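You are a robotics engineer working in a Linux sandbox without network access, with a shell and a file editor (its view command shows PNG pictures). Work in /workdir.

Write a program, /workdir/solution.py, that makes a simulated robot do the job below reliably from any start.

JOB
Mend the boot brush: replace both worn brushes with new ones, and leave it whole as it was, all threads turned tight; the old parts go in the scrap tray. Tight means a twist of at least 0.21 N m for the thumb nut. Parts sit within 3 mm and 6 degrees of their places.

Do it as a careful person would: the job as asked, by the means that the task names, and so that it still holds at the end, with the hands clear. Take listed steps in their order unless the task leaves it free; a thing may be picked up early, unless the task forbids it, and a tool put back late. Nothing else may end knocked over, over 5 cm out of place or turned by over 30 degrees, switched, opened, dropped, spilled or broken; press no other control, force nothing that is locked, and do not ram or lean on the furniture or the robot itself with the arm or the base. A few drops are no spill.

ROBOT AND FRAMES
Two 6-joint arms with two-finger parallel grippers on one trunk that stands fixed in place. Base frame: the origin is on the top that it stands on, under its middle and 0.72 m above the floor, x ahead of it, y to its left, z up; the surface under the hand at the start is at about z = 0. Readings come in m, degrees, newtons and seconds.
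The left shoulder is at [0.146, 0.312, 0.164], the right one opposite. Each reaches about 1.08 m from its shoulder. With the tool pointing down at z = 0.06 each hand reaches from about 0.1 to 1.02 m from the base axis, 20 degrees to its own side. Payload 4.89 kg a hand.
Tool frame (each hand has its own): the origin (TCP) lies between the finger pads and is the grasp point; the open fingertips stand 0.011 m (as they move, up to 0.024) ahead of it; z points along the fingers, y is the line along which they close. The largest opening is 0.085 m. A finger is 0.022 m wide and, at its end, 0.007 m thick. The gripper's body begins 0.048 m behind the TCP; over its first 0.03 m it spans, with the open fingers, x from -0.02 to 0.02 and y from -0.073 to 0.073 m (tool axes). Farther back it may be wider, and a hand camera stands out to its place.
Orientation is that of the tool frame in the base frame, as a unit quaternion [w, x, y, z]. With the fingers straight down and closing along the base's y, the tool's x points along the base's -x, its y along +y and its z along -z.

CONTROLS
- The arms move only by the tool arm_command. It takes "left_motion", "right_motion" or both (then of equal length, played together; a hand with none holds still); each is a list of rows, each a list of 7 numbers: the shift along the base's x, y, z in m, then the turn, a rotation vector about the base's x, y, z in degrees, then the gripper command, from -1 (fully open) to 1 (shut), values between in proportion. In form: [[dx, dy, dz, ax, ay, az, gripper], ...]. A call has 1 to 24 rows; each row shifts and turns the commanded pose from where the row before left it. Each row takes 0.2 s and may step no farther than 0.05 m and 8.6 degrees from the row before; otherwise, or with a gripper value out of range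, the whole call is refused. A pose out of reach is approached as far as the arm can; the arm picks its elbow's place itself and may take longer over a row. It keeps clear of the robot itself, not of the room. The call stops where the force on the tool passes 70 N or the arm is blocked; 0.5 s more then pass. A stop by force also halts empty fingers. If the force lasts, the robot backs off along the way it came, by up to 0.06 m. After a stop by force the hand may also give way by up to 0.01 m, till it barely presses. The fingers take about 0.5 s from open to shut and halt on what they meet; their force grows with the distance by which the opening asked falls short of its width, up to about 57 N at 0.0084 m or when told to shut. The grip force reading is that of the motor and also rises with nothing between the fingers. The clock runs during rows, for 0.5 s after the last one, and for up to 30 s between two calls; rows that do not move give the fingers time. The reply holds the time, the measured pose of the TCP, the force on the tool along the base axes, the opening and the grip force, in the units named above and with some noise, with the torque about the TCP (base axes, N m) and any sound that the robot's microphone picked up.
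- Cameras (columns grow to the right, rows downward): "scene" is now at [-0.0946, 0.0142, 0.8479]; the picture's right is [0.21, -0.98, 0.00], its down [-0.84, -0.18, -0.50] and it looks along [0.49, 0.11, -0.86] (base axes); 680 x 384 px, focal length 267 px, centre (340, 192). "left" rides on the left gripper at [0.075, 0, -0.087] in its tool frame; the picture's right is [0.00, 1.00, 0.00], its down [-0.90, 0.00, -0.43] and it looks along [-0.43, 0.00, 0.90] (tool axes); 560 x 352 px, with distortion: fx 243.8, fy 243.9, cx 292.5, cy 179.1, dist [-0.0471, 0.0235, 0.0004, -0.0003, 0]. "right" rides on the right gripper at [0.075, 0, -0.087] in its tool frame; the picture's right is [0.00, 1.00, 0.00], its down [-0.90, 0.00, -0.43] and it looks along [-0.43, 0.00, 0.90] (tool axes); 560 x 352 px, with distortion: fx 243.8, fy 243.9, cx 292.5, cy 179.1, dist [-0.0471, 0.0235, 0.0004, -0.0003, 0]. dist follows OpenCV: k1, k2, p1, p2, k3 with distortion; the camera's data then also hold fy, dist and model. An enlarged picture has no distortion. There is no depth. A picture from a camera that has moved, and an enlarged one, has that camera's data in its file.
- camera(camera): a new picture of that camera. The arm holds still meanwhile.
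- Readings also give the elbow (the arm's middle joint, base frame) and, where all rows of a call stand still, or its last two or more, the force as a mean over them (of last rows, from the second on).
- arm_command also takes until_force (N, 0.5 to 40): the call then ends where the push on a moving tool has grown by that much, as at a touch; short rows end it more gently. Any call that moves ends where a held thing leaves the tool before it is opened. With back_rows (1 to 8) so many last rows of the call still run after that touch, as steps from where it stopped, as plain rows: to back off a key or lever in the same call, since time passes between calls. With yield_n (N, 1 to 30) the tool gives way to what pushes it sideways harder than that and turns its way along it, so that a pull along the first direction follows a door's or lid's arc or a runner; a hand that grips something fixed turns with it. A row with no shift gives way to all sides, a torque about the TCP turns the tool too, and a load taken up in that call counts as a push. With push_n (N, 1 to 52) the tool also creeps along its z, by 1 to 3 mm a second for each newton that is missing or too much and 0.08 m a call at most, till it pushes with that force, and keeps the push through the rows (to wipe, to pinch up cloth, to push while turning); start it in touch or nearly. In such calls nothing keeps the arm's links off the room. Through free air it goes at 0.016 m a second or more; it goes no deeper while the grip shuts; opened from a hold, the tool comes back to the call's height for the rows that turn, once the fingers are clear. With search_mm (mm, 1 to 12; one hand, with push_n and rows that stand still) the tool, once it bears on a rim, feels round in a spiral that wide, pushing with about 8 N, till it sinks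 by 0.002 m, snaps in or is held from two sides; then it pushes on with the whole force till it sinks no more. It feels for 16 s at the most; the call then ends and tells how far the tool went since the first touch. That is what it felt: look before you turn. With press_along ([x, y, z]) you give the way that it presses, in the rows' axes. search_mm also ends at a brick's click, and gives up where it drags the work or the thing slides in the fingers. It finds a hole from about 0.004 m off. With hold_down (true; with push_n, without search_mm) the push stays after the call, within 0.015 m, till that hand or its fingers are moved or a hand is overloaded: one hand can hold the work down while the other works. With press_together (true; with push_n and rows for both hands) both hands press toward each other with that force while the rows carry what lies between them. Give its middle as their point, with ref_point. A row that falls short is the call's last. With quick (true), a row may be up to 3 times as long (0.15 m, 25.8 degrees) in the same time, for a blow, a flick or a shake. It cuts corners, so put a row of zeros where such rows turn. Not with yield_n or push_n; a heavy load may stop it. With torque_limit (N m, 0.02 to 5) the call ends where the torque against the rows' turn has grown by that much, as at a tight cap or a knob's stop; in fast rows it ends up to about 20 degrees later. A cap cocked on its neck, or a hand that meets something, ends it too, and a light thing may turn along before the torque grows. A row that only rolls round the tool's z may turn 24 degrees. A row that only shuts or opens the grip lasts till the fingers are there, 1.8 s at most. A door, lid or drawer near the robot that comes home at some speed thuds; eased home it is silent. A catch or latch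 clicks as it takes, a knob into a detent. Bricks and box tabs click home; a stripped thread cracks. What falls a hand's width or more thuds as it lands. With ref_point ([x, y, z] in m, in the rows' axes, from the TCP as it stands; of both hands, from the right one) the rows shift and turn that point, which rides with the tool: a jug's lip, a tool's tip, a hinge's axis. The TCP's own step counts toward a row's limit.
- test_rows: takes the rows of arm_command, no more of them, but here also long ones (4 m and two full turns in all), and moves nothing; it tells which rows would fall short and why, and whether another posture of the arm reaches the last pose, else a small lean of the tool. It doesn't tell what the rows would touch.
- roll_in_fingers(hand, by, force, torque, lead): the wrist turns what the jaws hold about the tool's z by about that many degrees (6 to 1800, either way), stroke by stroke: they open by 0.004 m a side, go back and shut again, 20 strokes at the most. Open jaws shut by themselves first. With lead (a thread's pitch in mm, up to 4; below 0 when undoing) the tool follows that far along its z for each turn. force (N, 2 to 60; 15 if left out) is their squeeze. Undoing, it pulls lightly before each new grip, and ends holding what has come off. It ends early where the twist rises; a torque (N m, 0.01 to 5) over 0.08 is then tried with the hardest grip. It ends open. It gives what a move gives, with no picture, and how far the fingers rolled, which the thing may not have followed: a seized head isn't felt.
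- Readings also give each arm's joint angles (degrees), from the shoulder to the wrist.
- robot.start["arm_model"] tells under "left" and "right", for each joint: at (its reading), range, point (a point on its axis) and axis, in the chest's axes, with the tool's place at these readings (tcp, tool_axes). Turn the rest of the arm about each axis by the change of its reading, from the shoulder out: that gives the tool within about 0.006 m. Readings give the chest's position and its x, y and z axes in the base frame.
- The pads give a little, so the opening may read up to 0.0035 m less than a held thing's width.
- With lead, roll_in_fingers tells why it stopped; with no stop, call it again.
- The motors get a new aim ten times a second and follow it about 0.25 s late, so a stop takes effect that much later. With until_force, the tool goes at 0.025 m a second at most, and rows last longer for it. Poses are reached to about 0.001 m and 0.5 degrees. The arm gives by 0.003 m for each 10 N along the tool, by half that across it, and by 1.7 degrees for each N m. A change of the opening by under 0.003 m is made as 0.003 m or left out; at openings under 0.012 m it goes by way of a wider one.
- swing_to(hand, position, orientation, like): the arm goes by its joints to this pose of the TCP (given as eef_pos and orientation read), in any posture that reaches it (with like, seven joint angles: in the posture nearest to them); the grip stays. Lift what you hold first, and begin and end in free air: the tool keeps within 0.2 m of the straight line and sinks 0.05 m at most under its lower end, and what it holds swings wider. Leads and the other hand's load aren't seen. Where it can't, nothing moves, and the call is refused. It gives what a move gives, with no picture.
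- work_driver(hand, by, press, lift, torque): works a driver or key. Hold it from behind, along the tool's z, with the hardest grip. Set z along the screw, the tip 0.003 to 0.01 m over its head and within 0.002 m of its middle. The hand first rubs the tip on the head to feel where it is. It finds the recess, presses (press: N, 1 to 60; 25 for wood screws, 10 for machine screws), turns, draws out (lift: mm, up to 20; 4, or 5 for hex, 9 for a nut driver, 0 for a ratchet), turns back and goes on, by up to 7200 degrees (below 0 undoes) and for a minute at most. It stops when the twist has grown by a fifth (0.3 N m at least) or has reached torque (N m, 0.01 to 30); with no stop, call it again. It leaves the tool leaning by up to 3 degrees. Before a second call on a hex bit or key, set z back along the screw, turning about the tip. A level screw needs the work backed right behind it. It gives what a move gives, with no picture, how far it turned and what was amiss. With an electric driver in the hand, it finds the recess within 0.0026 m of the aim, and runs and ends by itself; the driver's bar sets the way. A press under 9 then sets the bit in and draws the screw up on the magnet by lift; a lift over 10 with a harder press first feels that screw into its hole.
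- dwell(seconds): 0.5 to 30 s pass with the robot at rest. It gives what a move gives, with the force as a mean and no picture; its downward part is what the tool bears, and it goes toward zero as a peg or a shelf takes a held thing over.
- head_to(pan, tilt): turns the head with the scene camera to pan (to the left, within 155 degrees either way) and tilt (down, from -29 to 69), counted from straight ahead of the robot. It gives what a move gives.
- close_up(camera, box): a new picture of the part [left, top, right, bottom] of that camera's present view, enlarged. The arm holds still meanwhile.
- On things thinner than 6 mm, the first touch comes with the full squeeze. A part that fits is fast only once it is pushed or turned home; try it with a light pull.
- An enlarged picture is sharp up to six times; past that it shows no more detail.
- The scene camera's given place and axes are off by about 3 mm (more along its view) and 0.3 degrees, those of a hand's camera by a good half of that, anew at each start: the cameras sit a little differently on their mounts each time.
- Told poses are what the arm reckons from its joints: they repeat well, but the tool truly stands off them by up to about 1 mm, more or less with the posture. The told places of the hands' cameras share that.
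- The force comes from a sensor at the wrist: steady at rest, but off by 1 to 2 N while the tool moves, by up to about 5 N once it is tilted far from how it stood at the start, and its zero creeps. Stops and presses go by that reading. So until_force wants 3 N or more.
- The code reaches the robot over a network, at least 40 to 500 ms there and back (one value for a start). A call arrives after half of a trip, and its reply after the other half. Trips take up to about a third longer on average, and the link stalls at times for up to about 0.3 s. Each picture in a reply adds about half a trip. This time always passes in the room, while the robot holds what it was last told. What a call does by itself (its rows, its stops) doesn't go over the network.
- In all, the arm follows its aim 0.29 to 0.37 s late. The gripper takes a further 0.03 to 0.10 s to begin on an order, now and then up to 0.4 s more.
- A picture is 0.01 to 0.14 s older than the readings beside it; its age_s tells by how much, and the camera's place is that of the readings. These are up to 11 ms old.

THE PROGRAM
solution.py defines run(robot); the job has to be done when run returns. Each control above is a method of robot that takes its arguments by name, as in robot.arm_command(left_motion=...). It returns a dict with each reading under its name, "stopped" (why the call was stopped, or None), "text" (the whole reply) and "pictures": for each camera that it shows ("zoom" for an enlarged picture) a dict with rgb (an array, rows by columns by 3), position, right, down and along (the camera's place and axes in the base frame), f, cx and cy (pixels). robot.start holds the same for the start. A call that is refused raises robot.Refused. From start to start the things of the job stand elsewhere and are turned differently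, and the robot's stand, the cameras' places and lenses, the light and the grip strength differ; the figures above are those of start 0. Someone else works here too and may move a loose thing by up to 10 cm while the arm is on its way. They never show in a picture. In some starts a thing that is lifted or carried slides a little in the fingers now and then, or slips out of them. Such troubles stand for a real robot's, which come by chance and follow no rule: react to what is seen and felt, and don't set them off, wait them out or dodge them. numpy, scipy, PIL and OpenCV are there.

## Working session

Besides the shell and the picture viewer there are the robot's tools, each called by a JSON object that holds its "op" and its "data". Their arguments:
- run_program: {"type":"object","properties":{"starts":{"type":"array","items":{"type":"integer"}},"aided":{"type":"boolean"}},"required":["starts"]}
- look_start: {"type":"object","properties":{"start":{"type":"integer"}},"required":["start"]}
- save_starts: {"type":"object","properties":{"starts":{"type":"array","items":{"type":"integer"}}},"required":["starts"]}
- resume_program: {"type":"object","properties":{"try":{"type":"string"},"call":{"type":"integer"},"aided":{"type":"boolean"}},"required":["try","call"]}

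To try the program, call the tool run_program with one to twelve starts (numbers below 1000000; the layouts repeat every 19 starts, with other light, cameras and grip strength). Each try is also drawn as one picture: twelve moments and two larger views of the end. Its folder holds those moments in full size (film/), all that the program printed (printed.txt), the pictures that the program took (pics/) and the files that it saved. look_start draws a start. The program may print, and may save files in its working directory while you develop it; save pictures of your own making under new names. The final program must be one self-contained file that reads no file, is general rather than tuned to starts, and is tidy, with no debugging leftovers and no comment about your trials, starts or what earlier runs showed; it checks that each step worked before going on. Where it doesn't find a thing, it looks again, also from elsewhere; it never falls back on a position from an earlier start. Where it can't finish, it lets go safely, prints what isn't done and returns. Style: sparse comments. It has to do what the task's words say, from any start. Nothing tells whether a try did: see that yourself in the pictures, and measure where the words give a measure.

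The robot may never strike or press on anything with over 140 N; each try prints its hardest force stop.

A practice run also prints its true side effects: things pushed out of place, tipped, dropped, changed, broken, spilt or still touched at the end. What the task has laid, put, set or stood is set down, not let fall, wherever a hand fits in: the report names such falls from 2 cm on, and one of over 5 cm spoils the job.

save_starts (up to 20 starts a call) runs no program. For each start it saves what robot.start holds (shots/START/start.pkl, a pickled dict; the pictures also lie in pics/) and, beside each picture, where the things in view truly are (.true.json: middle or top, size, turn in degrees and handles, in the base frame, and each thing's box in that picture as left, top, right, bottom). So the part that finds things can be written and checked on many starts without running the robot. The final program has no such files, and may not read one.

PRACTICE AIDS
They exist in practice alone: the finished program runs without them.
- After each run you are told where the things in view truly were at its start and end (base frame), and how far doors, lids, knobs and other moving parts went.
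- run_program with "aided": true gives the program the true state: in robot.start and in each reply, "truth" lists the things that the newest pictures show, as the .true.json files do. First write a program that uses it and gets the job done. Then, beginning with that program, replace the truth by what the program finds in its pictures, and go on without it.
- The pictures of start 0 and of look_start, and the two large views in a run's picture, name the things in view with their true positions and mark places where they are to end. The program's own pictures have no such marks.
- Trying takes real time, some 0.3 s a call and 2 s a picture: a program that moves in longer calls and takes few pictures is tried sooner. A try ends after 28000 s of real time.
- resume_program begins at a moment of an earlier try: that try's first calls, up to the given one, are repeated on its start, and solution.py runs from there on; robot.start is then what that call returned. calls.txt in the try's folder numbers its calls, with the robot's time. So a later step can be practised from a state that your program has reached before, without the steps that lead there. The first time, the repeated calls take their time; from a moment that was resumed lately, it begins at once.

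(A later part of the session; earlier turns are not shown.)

```bash
cd /workdir && ls && ls dev runs && wc -l dev/*.py && cat dev/part2.py
```

```text
dev
pics
runs
shots
solution.py
start0
dev:
base.py
build.sh
harness.py
lg
lib.py
mock.py
mont.py
mounts.pkl
part1.py
part2.py
rv.py
stats.py
t1.py
t2.py
t3.py
t4.py
t5.py
t6.py
t7.py
t8.py
t9.py
tv.py
x1.py

runs:
002_start1
003_start0
004_start0
005_start0
006_start0
007_start0
008_start1
008_start10
008_start11
008_start12
008_start15
008_start16
008_start2
008_start3
008_start4
008_start6
008_start7
008_start8
009_start13
009_start14
009_start5
009_start9
010_start17
010_start18
011_start0
011_start13
011_start16
011_start5
012_start0
012_start13
012_start16
012_start5
013_start0
014_start0
014_start13
014_start16
014_start5
    76 dev/base.py
    81 dev/harness.py
  1148 dev/lib.py
    51 dev/mock.py
    12 dev/mont.py
   446 dev/part1.py
   702 dev/part2.py
    42 dev/rv.py
    37 dev/stats.py
    12 dev/t1.py
    24 dev/t2.py
    14 dev/t3.py
    13 dev/t4.py
    28 dev/t5.py
    34 dev/t6.py
    22 dev/t7.py
     8 dev/t8.py
    10 dev/t9.py
    48 dev/tv.py
    21 dev/x1.py
  2829 total


# ---------------------------------------------------------------- the arm

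DOWN = pose(pitch=180)
WIDEST, SHUT = 0.085, 0.0
WRIST_RANGE = 168


class Trouble(Exception):
    """A step has gone wrong."""


@lru_cache
def hand_hulls(opening):
    """The fingers, their links and the palm, in the tool's axes."""
    half = opening / 2 / MM
    tip = np.interp(opening, [0.014, 0.03, 0.045, 0.06, 0.085], [24.6, 23.8, 21.8, 19, 11])
    pad = [(half, tip + 1), (half + 9, tip + 1), (half + 16, tip - 40), (half, tip - 40)]
    link = [(half - 1, tip - 36), (half + 17, tip - 36), (half + 31, tip - 44), (half / 2 + 48, -60), (0.7 * half, -60)]
    hulls = [[[x, side * y, z] for x in (-12, 12) for y, z in outline] for side in (-1, 1) for outline in (pad, link)]
    return [np.array(hull) * MM for hull in hulls + [list(product((-20, 20), (-45, 45), (-54, -75)))]]


@lru_cache
def hand_points(opening):
    camera, wrist = product((50, 95), (-25, 25), (-70, -110)), product((-45, 45), (-45, 45), (-90, -200))
    hulls = hand_hulls(opening) + [np.array(list(corners)) * MM for corners in (camera, wrist)]
    between = [a + (b - a) * share for hull in hulls for a, b in combinations(hull, 2) for share in (1 / 3, 2 / 3)]
    return np.concatenate(hulls + [between])


class Arm:
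    """The left arm. Its aim is the commanded pose, from which the rows of a call count."""

    def __init__(self, robot):
        self.robot, self.state = robot, dict(robot.start)
        self.aim, self.asked = self.pose, WIDEST
        model = robot.start["arm_model"]["left"]
        points = np.array(model["point"])
        self.foot = (points[0] + robot.start["chest position"])[:2]
        self.offset = (points[0] - points[5]) @ model["axis"][1]
        self.length = (model["tcp"] - points[5]) @ -np.array(model["axis"][6])

    @property
    def pose(self):
        return placed(self.state["left_eef_pos"], Rotation.from_quat(np.roll(self.state["left_orientation"], -1)))

    @property
    def opening(self):
        return self.state["left_opening"]

    @property
    def wrist(self):
        return self.state["left_joint angles"][-1]

    def swivel(self, position, axis):
        """The first joint's angle, and the wrist's distance from that joint."""
        dx, dy = (position - self.length * axis)[:2] - self.foot
        radius = np.hypot(dx, dy)
        return -np.degrees(np.arctan2(dy, dx) + np.arcsin(min(1, self.offset / radius))), radius

    def split(self, where):
        """A tool pose as its position, its lean from straight down, and the wrist's angle."""
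        position, axis = where[:3, 3], where[:3, 2]
        lean = np.cross([0, 0, -1], axis)
        lean *= np.arctan2(norm(lean), -axis[2]) / (norm(lean) + 1e-12)
        yaw = yaw_of(placed(position, Rotation.from_rotvec(-lean)) @ where)
        return np.r_[position, lean, (yaw + self.swivel(position, axis)[0] + 180) % 360 - 180]

    def join(self, values):
        position, lean = values[:3], Rotation.from_rotvec(values[3:6])
        yaw = values[6] - self.swivel(position, lean.apply([0, 0, -1]))[0]
        return placed(position, lean) @ pose(yaw=yaw) @ DOWN

    def reaches(self, where):
        radius = self.swivel(where[:3, 3], where[:3, 2])[1]
        return where[2, 2] < -0.45 and 0.17 < radius < 0.95 and abs(self.split(where)[6]) < WRIST_RANGE

    def track(self, start, goal, step):
        """Poses from start to goal, a row apart, turning the way that the wrist can."""
        count = 1
        while True:
            track = [self.join(values) for values in np.linspace(self.split(start), self.split(goal), count + 1)]
            excess = np.max([np.divide(gap(a, b), (step, 8)) for a, b in zip(track, track[1:])])
            if excess <= 1:
                return track
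            count = int(np.ceil(count * excess))

    def play(self, rows, **guard):
        """Runs the rows and tells whether they ran to their end."""
        rows = [[*map(float, row), 1 - 2 * self.asked / WIDEST] for row in rows]
        for first in range(0, len(rows), 24):
            self.state.update(self.robot.arm_command(left_motion=rows[first:first + 24], **guard))
            if self.state["stopped"]:
                self.aim = self.pose
                return False
        return True

    def slide(self, goal, step, **guard):
        track = self.track(self.aim, goal, step)
        self.aim = goal
        return self.play([[*(b - a)[:3, 3], *turn_between(a, b)] for a, b in zip(track, track[1:])], **guard)

    def go(self, goal):
        if self.slide(goal, 0.04) and gap(self.pose, goal)[0] < 0.01:
            self.aim = self.join(0.8 * self.split(goal) + 0.2 * self.split(self.pose))
            return
        self.slide(self.pose, 0.04)
        raise Trouble("a move was cut short")

    def feel(self, goal, force, step=0.004):
        """Moves until a touch; gives the distance that was left."""
        start, way = self.aim, (goal - self.aim)[:3, 3]
        if self.slide(goal, step, until_force=force):
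            return 0.0
        left = (goal - self.pose)[:3, 3] @ way / norm(way)
        self.aim = self.join(self.split(goal) + (self.split(start) - self.split(goal)) * left / norm(way))
        return left

    def grip(self, opening):
        self.asked = opening
        self.play([np.zeros(6)])

    def nudge(self, rise):
        self.aim = raised(self.aim, rise)
        self.play([[0, 0, rise, 0, 0, 0], np.zeros(6), np.zeros(6)])

    def roll(self, degrees, opening, rise=0.0, rate=23.5, **guard):
        """Sets the fingers, rises or sinks, and turns about the tool's axis, anticlockwise from above."""
        self.asked, count = opening, int(np.ceil(abs(degrees) / rate))
        turns = [[0, 0, 0, *(self.pose[:3, 2] * -degrees / count)] for _ in range(count)]
        self.aim = raised(self.aim, rise) @ pose(yaw=-degrees)
        return self.play([np.zeros(6), [0, 0, rise, 0, 0, 0]] + turns, **guard)

    def park_other(self):
        """Takes the right hand up and out to its own side."""
        start, spot = np.array(self.state["right_eef_pos"]), np.array([0.14, -0.9, 0.5])
        for shift in ((spot - start) * [0, 0, 1], (spot - start) * [1, 1, 0]):
            count = int(norm(shift) / 0.04) + 1
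            for first in range(0, count, 24):
                self.robot.arm_command(right_motion=[[*map(float, shift / count), 0, 0, 0, -1]] * min(24, count - first))


# ---------------------------------------------------------------- the things

@dataclass
class Kind:
    shape: Shape
    sure: float  # the least value of a fit that counts as a find
    width: float = 0.0  # between the jaws
    half_height: float = 0.0
    twins: tuple = ()  # turns that leave the part looking the same
    grasps: tuple = ()  # cost, and the tool's pose in the part's axes


def grasp(point, yaw, rise):
    return pose(point, yaw=yaw) @ pose([0, 0, rise]) @ DOWN


def brush_kind(shape):
    twins = [pose(), pose(pitch=180)]
    grasps = [(abs(x) * 50, twin @ grasp([x, 0, 0], yaw, 0.013))
              for twin in twins for yaw in (0, 180) for x in (0, -0.02, 0.02, -0.04, 0.04)]
    return Kind(shape, 0.8, 0.056, 0.017, twins, grasps)


NUT_KIND = Kind(NUT, 0.75, 0.0285, 0.008, [pose(yaw=yaw) for yaw in range(0, 360, 30)],
                [(0, grasp([0, 0, 0], yaw, 0.019)) for yaw in range(15, 360, 30)])
CLAMP_KIND = Kind(CLAMP, 0.8, 0.028, 0.006, [pose()],
                  [(2 * (yaw == 0), grasp([0.023, y, 0], yaw, 0.018)) for y in (-0.096, 0.096) for yaw in (0, 180)])
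NEW_KIND, WORN_KIND = brush_kind(NEW_BRUSH), brush_kind(WORN_BRUSH)

MAT_TOP, THREAD = 0.009, 1.25 * MM
BRUSH_SEATS = [pose([0, -0.082, 0.065]), pose([0, 0.082, 0.065], yaw=180)]
CLAMP_SEAT = pose([0, 0, 0.088])
NUT_SEATS = [pose(np.r_[stud, 102] * MM) for stud in STUDS]
# Whatever stands behind the mat is given a wide berth.
BEHIND = Shape(1)
for distance, height in ((150, 25), (190, 110), (230, 280)):
    BEHIND.prism(rectangle(distance, 500, -470, 470), 0, height, edges=False)


class Thing:
    def __init__(self, name, kind, seat=None, mounted=False):
        self.name, self.kind, self.shape = name, kind, kind.shape
        self.seat, self.mounted = seat, mounted
        self.pose = None

    def hulls(self):
        return list(carried(self.pose, self.shape.corners()))


# ---------------------------------------------------------------- the job

HOVER = 0.045


class Job:
    def __init__(self, robot):
        self.robot, self.arm = robot, Arm(robot)
        self.lens = robot.start["pictures"]["left"]
        self.eye, self.mount = inv(self.arm.pose) @ told_pose(self.lens), pose()
        self.mat, self.frame = Thing("mat", Kind(BOARD, 0.7)), Thing("frame", Kind(FRAME, 0.6))
        self.tray = Thing("scrap tray", Kind(TRAY, 0.75))
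        self.nuts = [Thing("thumb nut", NUT_KIND, seat, True) for seat in NUT_SEATS]
        self.clamp = Thing("clamp", CLAMP_KIND, CLAMP_SEAT, True)
        self.worn = [Thing("worn brush", WORN_KIND, seat, True) for seat in BRUSH_SEATS]
        self.new = [Thing("new brush", NEW_KIND, seat) for seat in BRUSH_SEATS]
        self.parts = [self.clamp] + self.worn + self.new + self.nuts
        self.load, self.hold = None, None
        self.left_to_do = ["find the parts"]

    # ---- looking

    def view(self, centre=None, span=None, hidden=()):
        """A picture by the hand's camera; with a centre, enlarged to that span round it."""
        if centre is None:
            picture = self.robot.camera(camera="left")["pictures"]["left"]
        else:
            local, size = carried(inv(self.arm.pose @ self.eye), centre), np.array(self.lens["rgb"].shape[1::-1])
            half = np.clip(self.lens["f"] * span / 2 / abs(local[2]), 28, 150) * np.array([1.6, 1])
            middle = np.clip(self.lens["f"] * local[:2] / local[2] + [self.lens["cx"], self.lens["cy"]], half, size - half)
            picture = self.robot.close_up(camera="left", box=[*map(int, np.r_[middle - half, middle + half])])["pictures"]["zoom"]
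        hand = [carried(self.arm.pose, hull) for hull in hand_hulls(round(self.arm.opening, 3))]
        return View(picture, self.mount, hand + [hull for thing in hidden for hull in thing.hulls()])

    def view_of(self, part):
        return self.view(part.pose[:3, 3], 0.06) if part.kind is NUT_KIND else self.view()

    def look_down(self, x, y, z):
        tool = pose(pitch=15) @ DOWN
        self.travel(pose(np.array([x, y, z]) - (tool @ self.eye)[:3, 3]) @ tool)
        return self.view()

    def overview(self, variant):
        x, y, z = np.array([0.36, 0.14, 0.5]) + [(0, 0, 0), (0.06, 0.1, 0.05), (-0.03, -0.1, 0.08)][variant]
        return [self.look_down(x, y + side, z) for side in (0.26, -0.26)]

    def notice(self, thing, views, guess, limits, seeds=2000, shape=None, pivot=None):
        """Takes over the thing's pose from the views if it shows there."""
        fit = Fit(shape or thing.shape, views, guess, limits, pivot, seeds)
        if fit.value >= thing.kind.sure:
            thing.pose = fit.pose
        return fit.value >= thing.kind.sure

    def observe(self, part):
        limits = [15, 15, 6, 1, 1, 15] if part.kind is NUT_KIND else [20, 20, 6, 6, 6, 15]
        return self.notice(part, [self.view_of(part)], part.pose, limits)

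    def assembly(self):
        shape = Shape(8).add(FRAME, pose())
        for part in [self.clamp] + self.worn + self.new:
            if part.mounted:
                shape.add(part.shape, part.seat)
        return shape.exposed()

    def move_frame(self, where):
        for part in self.parts:
            if part.mounted:
                part.pose = where @ (part.seat if self.frame.pose is None else inv(self.frame.pose) @ part.pose)
        self.frame.pose = where

    def find_layout(self, views):
        middle = pose([0.37, 0.1, MAT_TOP])
        if self.mat.pose is None and not self.notice(self.mat, views, middle, [150, 250, 0, 0, 0, 30], 10000):
            return False
        known = self.frame.pose is not None
        guess, limits = (self.frame.pose, [120, 120, 0, 0, 0, 45]) if known else (self.mat.pose, [150, 450, 0, 0, 0, 180])
        fit = Fit(self.assembly(), views, guess, limits, seeds=30000)
        if fit.value < self.frame.kind.sure:
            return False
        if not known or np.greater(gap(fit.pose, self.frame.pose), (0.004, 2)).any():
            self.move_frame(fit.pose)
        rims = [carried(self.mat.pose, np.c_[rectangle(x - 8, x + 8, -470, 470), np.zeros(4)]) for x in (-138, 138)]
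        views = [view.without(rims + self.frame.hulls()) for view in views]
        return self.notice(self.tray, views, self.mat.pose, [150, 500, 0, 0, 0, 90], 30000)

    def find_new_brushes(self, views):
        hidden = self.frame.hulls()
        for brush in self.new:
            guess = raised(self.mat.pose, brush.kind.half_height)
            if not self.notice(brush, [view.without(hidden) for view in views], guess, [180, 600, 5, 6, 6, 180], 45000):
                return False
            hidden += brush.hulls()
        return True

    def survey(self):
        for variant in range(3):
            views = self.overview(variant)
            if self.find_layout(views) and (self.new[1].pose is not None or self.find_new_brushes(views)):
                return
        raise Trouble("the boot brush, the tray and the new brushes aren't all to be seen")

    def search(self, part):
        """Looks for a part that isn't where it was, from two sides and ever farther round."""
        x, y, _ = part.pose[:3, 3]
        self.rise()
        for reach, height in ((130, 0.33), (260, 0.45), (500, 0.55)):
            views = [self.look_down(np.clip(x, 0.3, 0.42), y + side * reach * 0.5 * MM, height) for side in (-1, 1)]
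            alike = [hull for other in self.parts if other is not part and other.kind is part.kind for hull in other.hulls()]
            views = [view.without(alike) for view in views]
            level = pose([x, y, MAT_TOP + part.kind.half_height], yaw=yaw_of(part.pose))
< truncated lines 395-460 >
...e.points())] if self.load else points)

    def room(self, tool):
        """How far the hand and its load stay from all things, and from any that may have been moved."""
        points = self.swept(tool)
        return min(self.clearance(points), points[:, 2].min() - MAT_TOP - 0.032)

    def follow(self):
        if self.load:
            self.load.pose = self.arm.pose @ self.hold
            if self.arm.opening < self.load.kind.width / 2:
                part, self.load = self.load, None
                raise Trouble(f"the {part.name} slipped out of the fingers")

    def go(self, tool):
        try:
            self.arm.go(tool)
        finally:
            self.follow()

    def feel(self, tool, force, step=0.004):
        left = self.arm.feel(tool, force, step)
        self.follow()
        return left

    def rise(self):
        if self.arm.aim[2, 3] < 0.2:
            self.go(raised(self.arm.aim, 0.22 - self.arm.aim[2, 3]))

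    def travel(self, goal):
        """Up, across at the lowest clear height, and down."""
        ends = self.arm.aim, goal
        for height in np.arange(max(end[2, 3] for end in ends), 0.6, 0.01):
            way = [raised(end, height - end[2, 3]) for end in ends]
            if all(self.room(tool) > 0.016 for tool in self.arm.track(*way, 0.02)):
                break
        for tool in way + [goal]:
            if np.greater(gap(self.arm.aim, tool), (0.002, 1)).any():
                self.go(tool)

    # ---- handling

    def plan_grasp(self, part, goals, wrist):
        """The tool pose and the opening that leave most room, and that suit one of the goals if any can."""
        options = []
        for cost, grip in part.kind.grasps:
            tool = part.pose @ grip
            if not self.arm.reaches(tool):
                continue
            cost += abs(self.arm.split(tool)[6] - wrist) / 300 + 20 * (not self.suited(goals, inv(grip)))
            for play in (0.007, 0.004):
                opening = round(part.kind.width + 2 * play, 3)
                points = np.concatenate([carried(tool @ pose([0, 0, -back]), hand_points(opening)) for back in (0, 0.01)])
                room = min(self.clearance(points, part), points[:, 2].min() - MAT_TOP + 0.004)
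                if room > 0:
                    options.append((cost - (min(room, play) + play / 4) / MM, tool, opening))
        if not options:
            raise Trouble(f"there is no room to take the {part.name}")
        return min(options, key=lambda option: option[0])[1:]

    def suited(self, goals, hold):
        """The goals that the arm can bring a part to, held like this; those that need least turning first."""
        tools = [(goal, goal @ inv(hold)) for goal in goals]
        costs = [(abs(self.arm.split(tool)[6] - self.arm.wrist), goal) for goal, tool in tools if self.arm.reaches(tool)]
        return [goal for _, goal in sorted(costs, key=lambda entry: entry[0])]

    def approach(self, part, goals=(), wrist=None):
        """Hovers over the part until a last look shows it under the hand; gives the grasp."""
        for _ in range(5):
            tool, opening = self.plan_grasp(part, goals, self.arm.wrist if wrist is None else wrist)
            if abs(self.arm.asked - opening) > MM:
                self.arm.grip(opening)
            self.travel(tool @ pose([0, 0, -HOVER]))
            if not self.observe(part):
                self.search(part)
                continue
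            seen, needed = self.plan_grasp(part, goals, self.arm.wrist if wrist is None else wrist)
            if needed == opening and np.less(gap(seen, tool), (0.01, 35)).all():
                return seen
        raise Trouble(f"the {part.name} doesn't stay where it is seen")

    def close_on(self, part, tool):
        self.go(tool @ pose([0, 0, -0.035]))
        if self.feel(tool, 8) > 0.003 and self.feel(tool, 8) > 0.003:
            raise Trouble(f"the fingers met something on the way to the {part.name}")
        self.arm.grip(SHUT)
        if abs(self.arm.opening - part.kind.width) > 0.003:
            raise Trouble(f"the fingers missed the {part.name}")

    def lift(self, part):
        """Raises the gripped part, clear of the studs if it is on them."""
        self.load, self.hold = part, inv(self.arm.pose) @ part.pose
        over_frame = FRAME.distance(carried(inv(self.frame.pose) @ part.pose, part.shape.points())).min() < 0.005
        tips = self.frame.pose[2, 3] + STUD_TOP * MM
        height = tips + part.kind.half_height + 0.008 - part.pose[2, 3] if over_frame else 0.0
        part.mounted = False
        goal = raised(self.arm.aim, max(height, 0.015))
        if self.feel(goal, 15) > 0.003 and self.feel(goal, 20) > 0.003:
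            raise Trouble(f"the {part.name} is stuck")

    def fetch(self, part, goals=()):
        """Takes the part so that it can be brought to one of the goals, regripping it if need be."""
        for _ in range(3):
            if self.load is not part:
                self.close_on(part, self.approach(part, goals))
                self.lift(part)
            if not goals or self.suited(goals, self.hold):
                return
            self.set_aside()
        raise Trouble(f"the {part.name} can't be turned the right way")

    def bring(self, goal, height):
        """Brings the load to a height over its goal, by how it is seen to lie in the fingers."""
        self.travel(raised(goal, height + 0.02) @ inv(self.hold))
        for _ in range(4):
            seen = self.check_hold()
            misses = carried(raised(goal, height) - self.load.pose, self.load.shape.corners())
            if norm(misses[..., :2], axis=-1).max() < 0.6 * MM and abs(misses[..., 2]).max() < 1.5 * MM:
                break
            self.go(raised(goal, height) @ inv(self.load.pose) @ self.arm.aim)
        return seen

    def release(self):
        part, self.load = self.load, None
        self.arm.grip(part.kind.width + 0.01)
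        self.go(self.arm.aim @ pose([0, 0, -HOVER]))
        return part

    def set_down(self, goal):
        self.bring(goal, 0.03)
        bottom = raised(self.arm.aim, -0.034)
        if self.feel(bottom, 4, 0.003) > 0.008 and self.feel(bottom, 6, 0.002) > 0.011:
            self.go(raised(self.arm.aim, 0.03))
            raise Trouble(f"something lies where the {self.load.name} was to go")
        self.observe(self.release())

    def free_spot(self):
        """A bare place on the mat for the load: small parts along its near edge, large ones along the far one."""
        part, points = self.load, self.load.shape.points()
        small = part.kind is NUT_KIND
        frame, tray = ((inv(self.mat.pose) @ thing.pose)[1, 3] for thing in (self.frame, self.tray))
        wanted = tray if small else (frame + tray) / 2
        now = yaw_of(inv(self.mat.pose) @ part.pose)
        spots = product(np.arange(-0.11, 0.111, 0.005), np.arange(-0.44, 0.441, 0.005), (0,) if small else (0, 90, 180, 270))
        spots = sorted(spots, key=lambda spot: 5 * spot[0] * (1 if small else -1) + abs(spot[1] - wanted)
                       + abs((spot[2] - now + 180) % 360 - 180) / 200)
        for x, y, yaw in spots:
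            spot = pose([x, y, part.kind.half_height], yaw=yaw)
            if (abs(carried(spot, points)[:, :2]) > BOARD.boxes[0, 1, :2] - 0.008).any():
                continue
            spot = self.mat.pose @ spot
            if self.clearance(carried(spot, points)) < (0.022 if small else 0.014):
                continue
            for goal in self.suited([spot @ twin for twin in part.kind.twins], self.hold):
                if self.clearance(carried(goal @ inv(self.hold), hand_points(part.kind.width + 0.014))) > 0.008:
                    return goal
        raise Trouble(f"there is no free place for the {part.name}")

    def set_aside(self):
        self.set_down(self.free_spot())

    def seats(self, part):
        return [self.frame.pose @ part.seat @ twin for twin in part.kind.twins]

    def nearest(self, goals):
        goals = self.suited(goals, self.hold)
        if not goals:
            raise Trouble(f"the {self.load.name} can't be turned the right way")
        return goals[0]

    def thread_on(self, part, short=0.0):
        """Lowers a part over its studs, to so far short of its seat."""
        self.fetch(part, self.seats(part))
        height = STUD_TOP * MM - part.seat[2, 3] + part.kind.half_height + 0.007
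        for _ in range(3):
            self.sight_studs(self.nearest(self.seats(part)))
            if not self.bring(self.nearest(self.seats(part)), height):
                raise Trouble(f"the {part.name} lies askew in the fingers")
            over = self.arm.aim
            bottom = raised(over, short - height - 0.003)
            entered = self.feel(raised(over, -0.0105), 5, 0.0012) < 0.002
            if entered and any(self.feel(bottom, force, 0.002) < 0.005 for force in (5, 10)):
                part.mounted = True
                self.release()
                return
            self.feel(over, 20)
        raise Trouble(f"the {part.name} doesn't go on")

    def seated(self, part):
        return any(np.less(gap(part.pose, seat), (0.003, 4)).all() for seat in self.seats(part))

    # ---- nuts

    def over_seat(self, nut):
        return nut.pose[2, 3] - (self.frame.pose @ nut.seat)[2, 3]

    def wind(self, wrist):
        """Opens and turns the hand towards a wrist angle, by whole flats of the nut."""
        self.arm.roll(30 * int((wrist - self.arm.wrist) / 30), NUT_KIND.width + 0.012)

    def unscrew(self, nut):
        self.close_on(nut, self.approach(nut, wrist=-WRIST_RANGE))
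        opening = SHUT
        for _ in range(14):
            turn = WRIST_RANGE - self.arm.wrist
            if not self.arm.roll(turn, opening, THREAD * turn / 360, torque_limit=1.5):
                raise Trouble("a thumb nut doesn't turn")
            nut.pose = raised(nut.pose, THREAD * turn / 360) @ pose(yaw=turn)
            if self.over_seat(nut) > 5 * THREAD:
                self.arm.grip(SHUT)
                before = self.arm.pose[2, 3]
                self.arm.nudge(0.003)
                if self.arm.pose[2, 3] - before > 0.002:
                    nut.pose = raised(nut.pose, 0.003)
                    return self.lift(nut)
                self.arm.nudge(-0.003)
            self.wind(-WRIST_RANGE)
            opening = nut.kind.width - 0.0015
        raise Trouble("a thumb nut doesn't come free")

    def run_down(self, nut):
        tool = self.approach(nut, wrist=WRIST_RANGE)
        tool[:2, 3] = (self.frame.pose @ nut.seat)[:2, 3]
        self.close_on(nut, tool)
        light, left = nut.kind.width - 0.0015, self.over_seat(nut)
        for _ in range(10):
            turn = -WRIST_RANGE - self.arm.wrist
            sink = np.clip(left + 0.5 * MM, 0, THREAD * -turn / 360)
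            left -= sink
            if not self.arm.roll(turn, light, -sink, torque_limit=0.1):
                self.arm.roll(min(30, WRIST_RANGE - self.arm.wrist), SHUT)
                break
            self.wind(WRIST_RANGE)
        self.load = nut
        self.release()
        nut.pose = self.frame.pose @ nut.seat
        if not self.observe(nut) or self.over_seat(nut) > 2 * MM:
            raise Trouble("a thumb nut hasn't run down to the clamp")

    # ---- the steps

    def find_parts(self):
        self.survey()
        self.calibrate()

    def take_off(self, part):
        if part.mounted and part.kind is NUT_KIND:
            self.unscrew(part)
        self.fetch(part)
        self.set_aside()

    def scrap(self, brush):
        slot = pose([0, 0.037 * np.sign(brush.seat[1, 3]), 0.004 + brush.kind.half_height])
        places = [slot @ pose(yaw=yaw) @ twin for yaw in (0, 180) for twin in brush.kind.twins]
        self.fetch(brush, [self.tray.pose @ place for place in places])
        self.travel(raised(self.nearest([self.tray.pose @ place for place in places]), 0.1) @ inv(self.hold))
        if not self.notice(self.tray, [self.view(hidden=self.worn)], self.tray.pose, [8, 12, 0, 0, 0, 6]):
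            raise Trouble("the tray isn't where it was")
        self.set_down(self.nearest([self.tray.pose @ place for place in places]))

    def put_on(self, part):
        self.thread_on(part)
        if not self.observe(part) or not self.seated(part):
            part.mounted = False
            raise Trouble(f"the {part.name} doesn't lie on its seat")

    def screw_on(self, nut):
        if not nut.mounted:
            self.thread_on(nut, 6 * THREAD)
        self.run_down(nut)

    def tighten(self, nut):
        self.close_on(nut, self.approach(nut, wrist=90))
        for _ in range(5):
            self.arm.roll(-44, SHUT, rate=2, torque_limit=0.42)
            twist = abs(self.robot.dwell(seconds=0.5)["left_moment"][2])
            if twist > 0.33:
                break
        self.load = nut
        self.release()
        if twist <= 0.33:
            raise Trouble("a thumb nut doesn't get tight")

    def let_go(self):
        if self.load:
            self.set_aside()
        elif self.arm.asked == SHUT or self.arm.opening < 0.03:
            self.arm.grip(min(WIDEST, max(self.arm.opening + 0.01, 0.04)))
        self.rise()

    def attempt(self, step, *parts):
        for tries_left in range(3, -1, -1):
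            try:
                if tries_left < 3:
                    self.let_go()
                    self.survey()
                return step(*parts)
            except (Trouble, self.robot.Refused) as trouble:
                if not tries_left:
                    raise
                print(f"Trying again: {trouble}.")

    def mend(self):
        crosswise = [self.nuts[k] for k in (0, 2, 1, 3)]
        plan = {
            "find the parts": [(self.find_parts,)],
            "take off the thumb nuts": [(self.take_off, nut) for nut in self.nuts],
            "take off the clamp": [(self.take_off, self.clamp)],
            "scrap the worn brushes": [(self.scrap, brush) for brush in self.worn],
            "fit the new brushes": [(self.put_on, brush) for brush in self.new],
            "put the clamp back": [(self.put_on, self.clamp)],
            "screw on the thumb nuts": [(self.screw_on, nut) for nut in crosswise],
            "tighten the thumb nuts": [(self.tighten, nut) for nut in crosswise],
        }
        self.left_to_do = list(plan)
        self.arm.park_other()
        for title, steps in plan.items():
            for step in steps:
                self.attempt(*step)
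            self.left_to_do.remove(title)
        self.overview(0)


def run(robot):
    job = Job(robot)
    try:
        job.mend()
        print("The boot brush is mended.")
    except (Trouble, robot.Refused) as trouble:
        print(f"Giving up: {trouble}. Not done: {', '.join(job.left_to_do)}.")
        try:
            job.let_go()
        except (Trouble, robot.Refused) as trouble:
            print(f"The hand isn't clear: {trouble}.")
```

```bash
cd /workdir && sed -n 280,362p dev/part2.py
```

```text
        hidden = self.frame.hulls()
        for brush in self.new:
            guess = raised(self.mat.pose, brush.kind.half_height)
            if not self.notice(brush, [view.without(hidden) for view in views], guess, [180, 600, 5, 6, 6, 180], 45000):
                return False
            hidden += brush.hulls()
        return True

    def survey(self):
        for variant in range(3):
            views = self.overview(variant)
            if self.find_layout(views) and (self.new[1].pose is not None or self.find_new_brushes(views)):
                return
        raise Trouble("the boot brush, the tray and the new brushes aren't all to be seen")

    def search(self, part):
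        """Looks for a part that isn't where it was, from two sides and ever farther round."""
        x, y, _ = part.pose[:3, 3]
        self.rise()
        for reach, height in ((130, 0.33), (260, 0.45), (500, 0.55)):
            views = [self.look_down(np.clip(x, 0.3, 0.42), y + side * reach * 0.5 * MM, height) for side in (-1, 1)]
            alike = [hull for other in self.parts if other is not part and other.kind is part.kind for hull in other.hulls()]
            views = [view.without(alike) for view in views]
            level = pose([x, y, MAT_TOP + part.kind.half_height], yaw=yaw_of(part.pose))
            fits = [Fit(part.shape, views, raised(level, rise * MM), [min(reach, 200), reach, rise + 6, tilt, tilt, 180], seeds=40000)
                    for rise, tilt in ((0, 6), (55, 25))]
            best = max(fits, key=lambda fit: fit.value)
            if best.value >= part.kind.sure:
                part.pose = best.pose
                return
        raise Trouble(f"the {part.name} isn't to be found")

    def calibrate(self):
        nut, views, fits = self.nuts[0], [], []
        for x, y, wrist in ((0.07, 0, 0), (0.03, 0.08, 0), (0.03, -0.08, 0), (0, 0, 0), (0, 0, 130), (0.07, 0, 160), (0, 0, -130)):
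            over = self.arm.join(np.r_[raised(nut.pose, 0.05)[:3, 3], 0, 0, 0, wrist])
            tool = over @ pose([-x, y, 0])
            if self.arm.reaches(tool):
                self.travel(tool)
                view = self.view_of(nut)
                fit = Fit(NUT, [view], nut.pose, [12, 12, 8, 0, 0, 15])
                if fit.value >= nut.kind.sure:
                    views.append(view), fits.append(fit)
        if len(fits) < 4:
            raise Trouble("the first thumb nut doesn't show clearly")
        self.mount = calibrate(views, fits, MAT_TOP + nut.seat[2, 3])

    def sight_stud(self, tip, working):
        """Measures a stud's tip from beside the working pose, where the load doesn't hide it."""
        ring = tip + np.c_[polygon(9, 8), np.zeros(8)]
        for x, y in ((0, 0), (-0.025, 0), (0, 0.03), (0, -0.03), (0, 0.06), (0, -0.06), (0.04, 0.06), (0.04, -0.06)):
            tool = pose(tip + [0, 0, 0.15] - (working @ pose([x, y, 0]) @ self.eye)[:3, 3]) @ working
            into_load = inv(tool @ self.hold)
            hidden = self.load.shape.hides(carried(into_load, ring), carried(into_load, (tool @ self.eye)[:3, 3])).any()
            near = self.arm.reaches(tool) and abs(self.arm.split(tool)[6] - self.arm.split(working)[6]) < 90
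            if near and not hidden and self.room(tool) > 0.008:
                self.travel(tool)
                fit = Fit(STUD, [self.view(tip, 0.035, [self.load])], pose(tip), [6, 6, 0, 0, 0, 0])
                if fit.edge > 0.45:
                    return fit.pose[:3, 3]
        raise Trouble("a stud isn't where it was")

    def sight_studs(self, goal):
        """Corrects the frame's pose by the one or two studs that the load goes on nearest to the hand."""
        working = goal @ inv(self.hold)
        tips = [tip for tip in carried(self.frame.pose, np.c_[STUDS, [STUD_TOP] * 4] * MM)
                if self.load.shape.distance(carried(inv(goal), tip) * [1, 1, 0]) < 0]
        tips = sorted(tips, key=lambda tip: norm(tip - working[:3, 3]))[:2]
        pairs = np.array([(tip, self.sight_stud(tip, working)) for tip in tips])
        middle = pairs.mean(0)
        before, after = ((pairs - middle)[:, :, :2] @ [1, 1j]).T
        self.move_frame(pose(middle[1], yaw=np.angle(after @ before.conj(), deg=True)) @ pose(-middle[0]) @ self.frame.pose)

    def check_hold(self):
        """Sees how the load lies between the fingers."""
        self.follow()
        seen = self.notice(self.load, [self.view_of(self.load)], self.load.pose, [10, 1.5, 8, 2, 12, 2], pivot=self.arm.pose)
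        self.hold = inv(self.arm.pose) @ self.load.pose
        return seen

    # ---- moving

    def clearance(self, points, skip=None):
```

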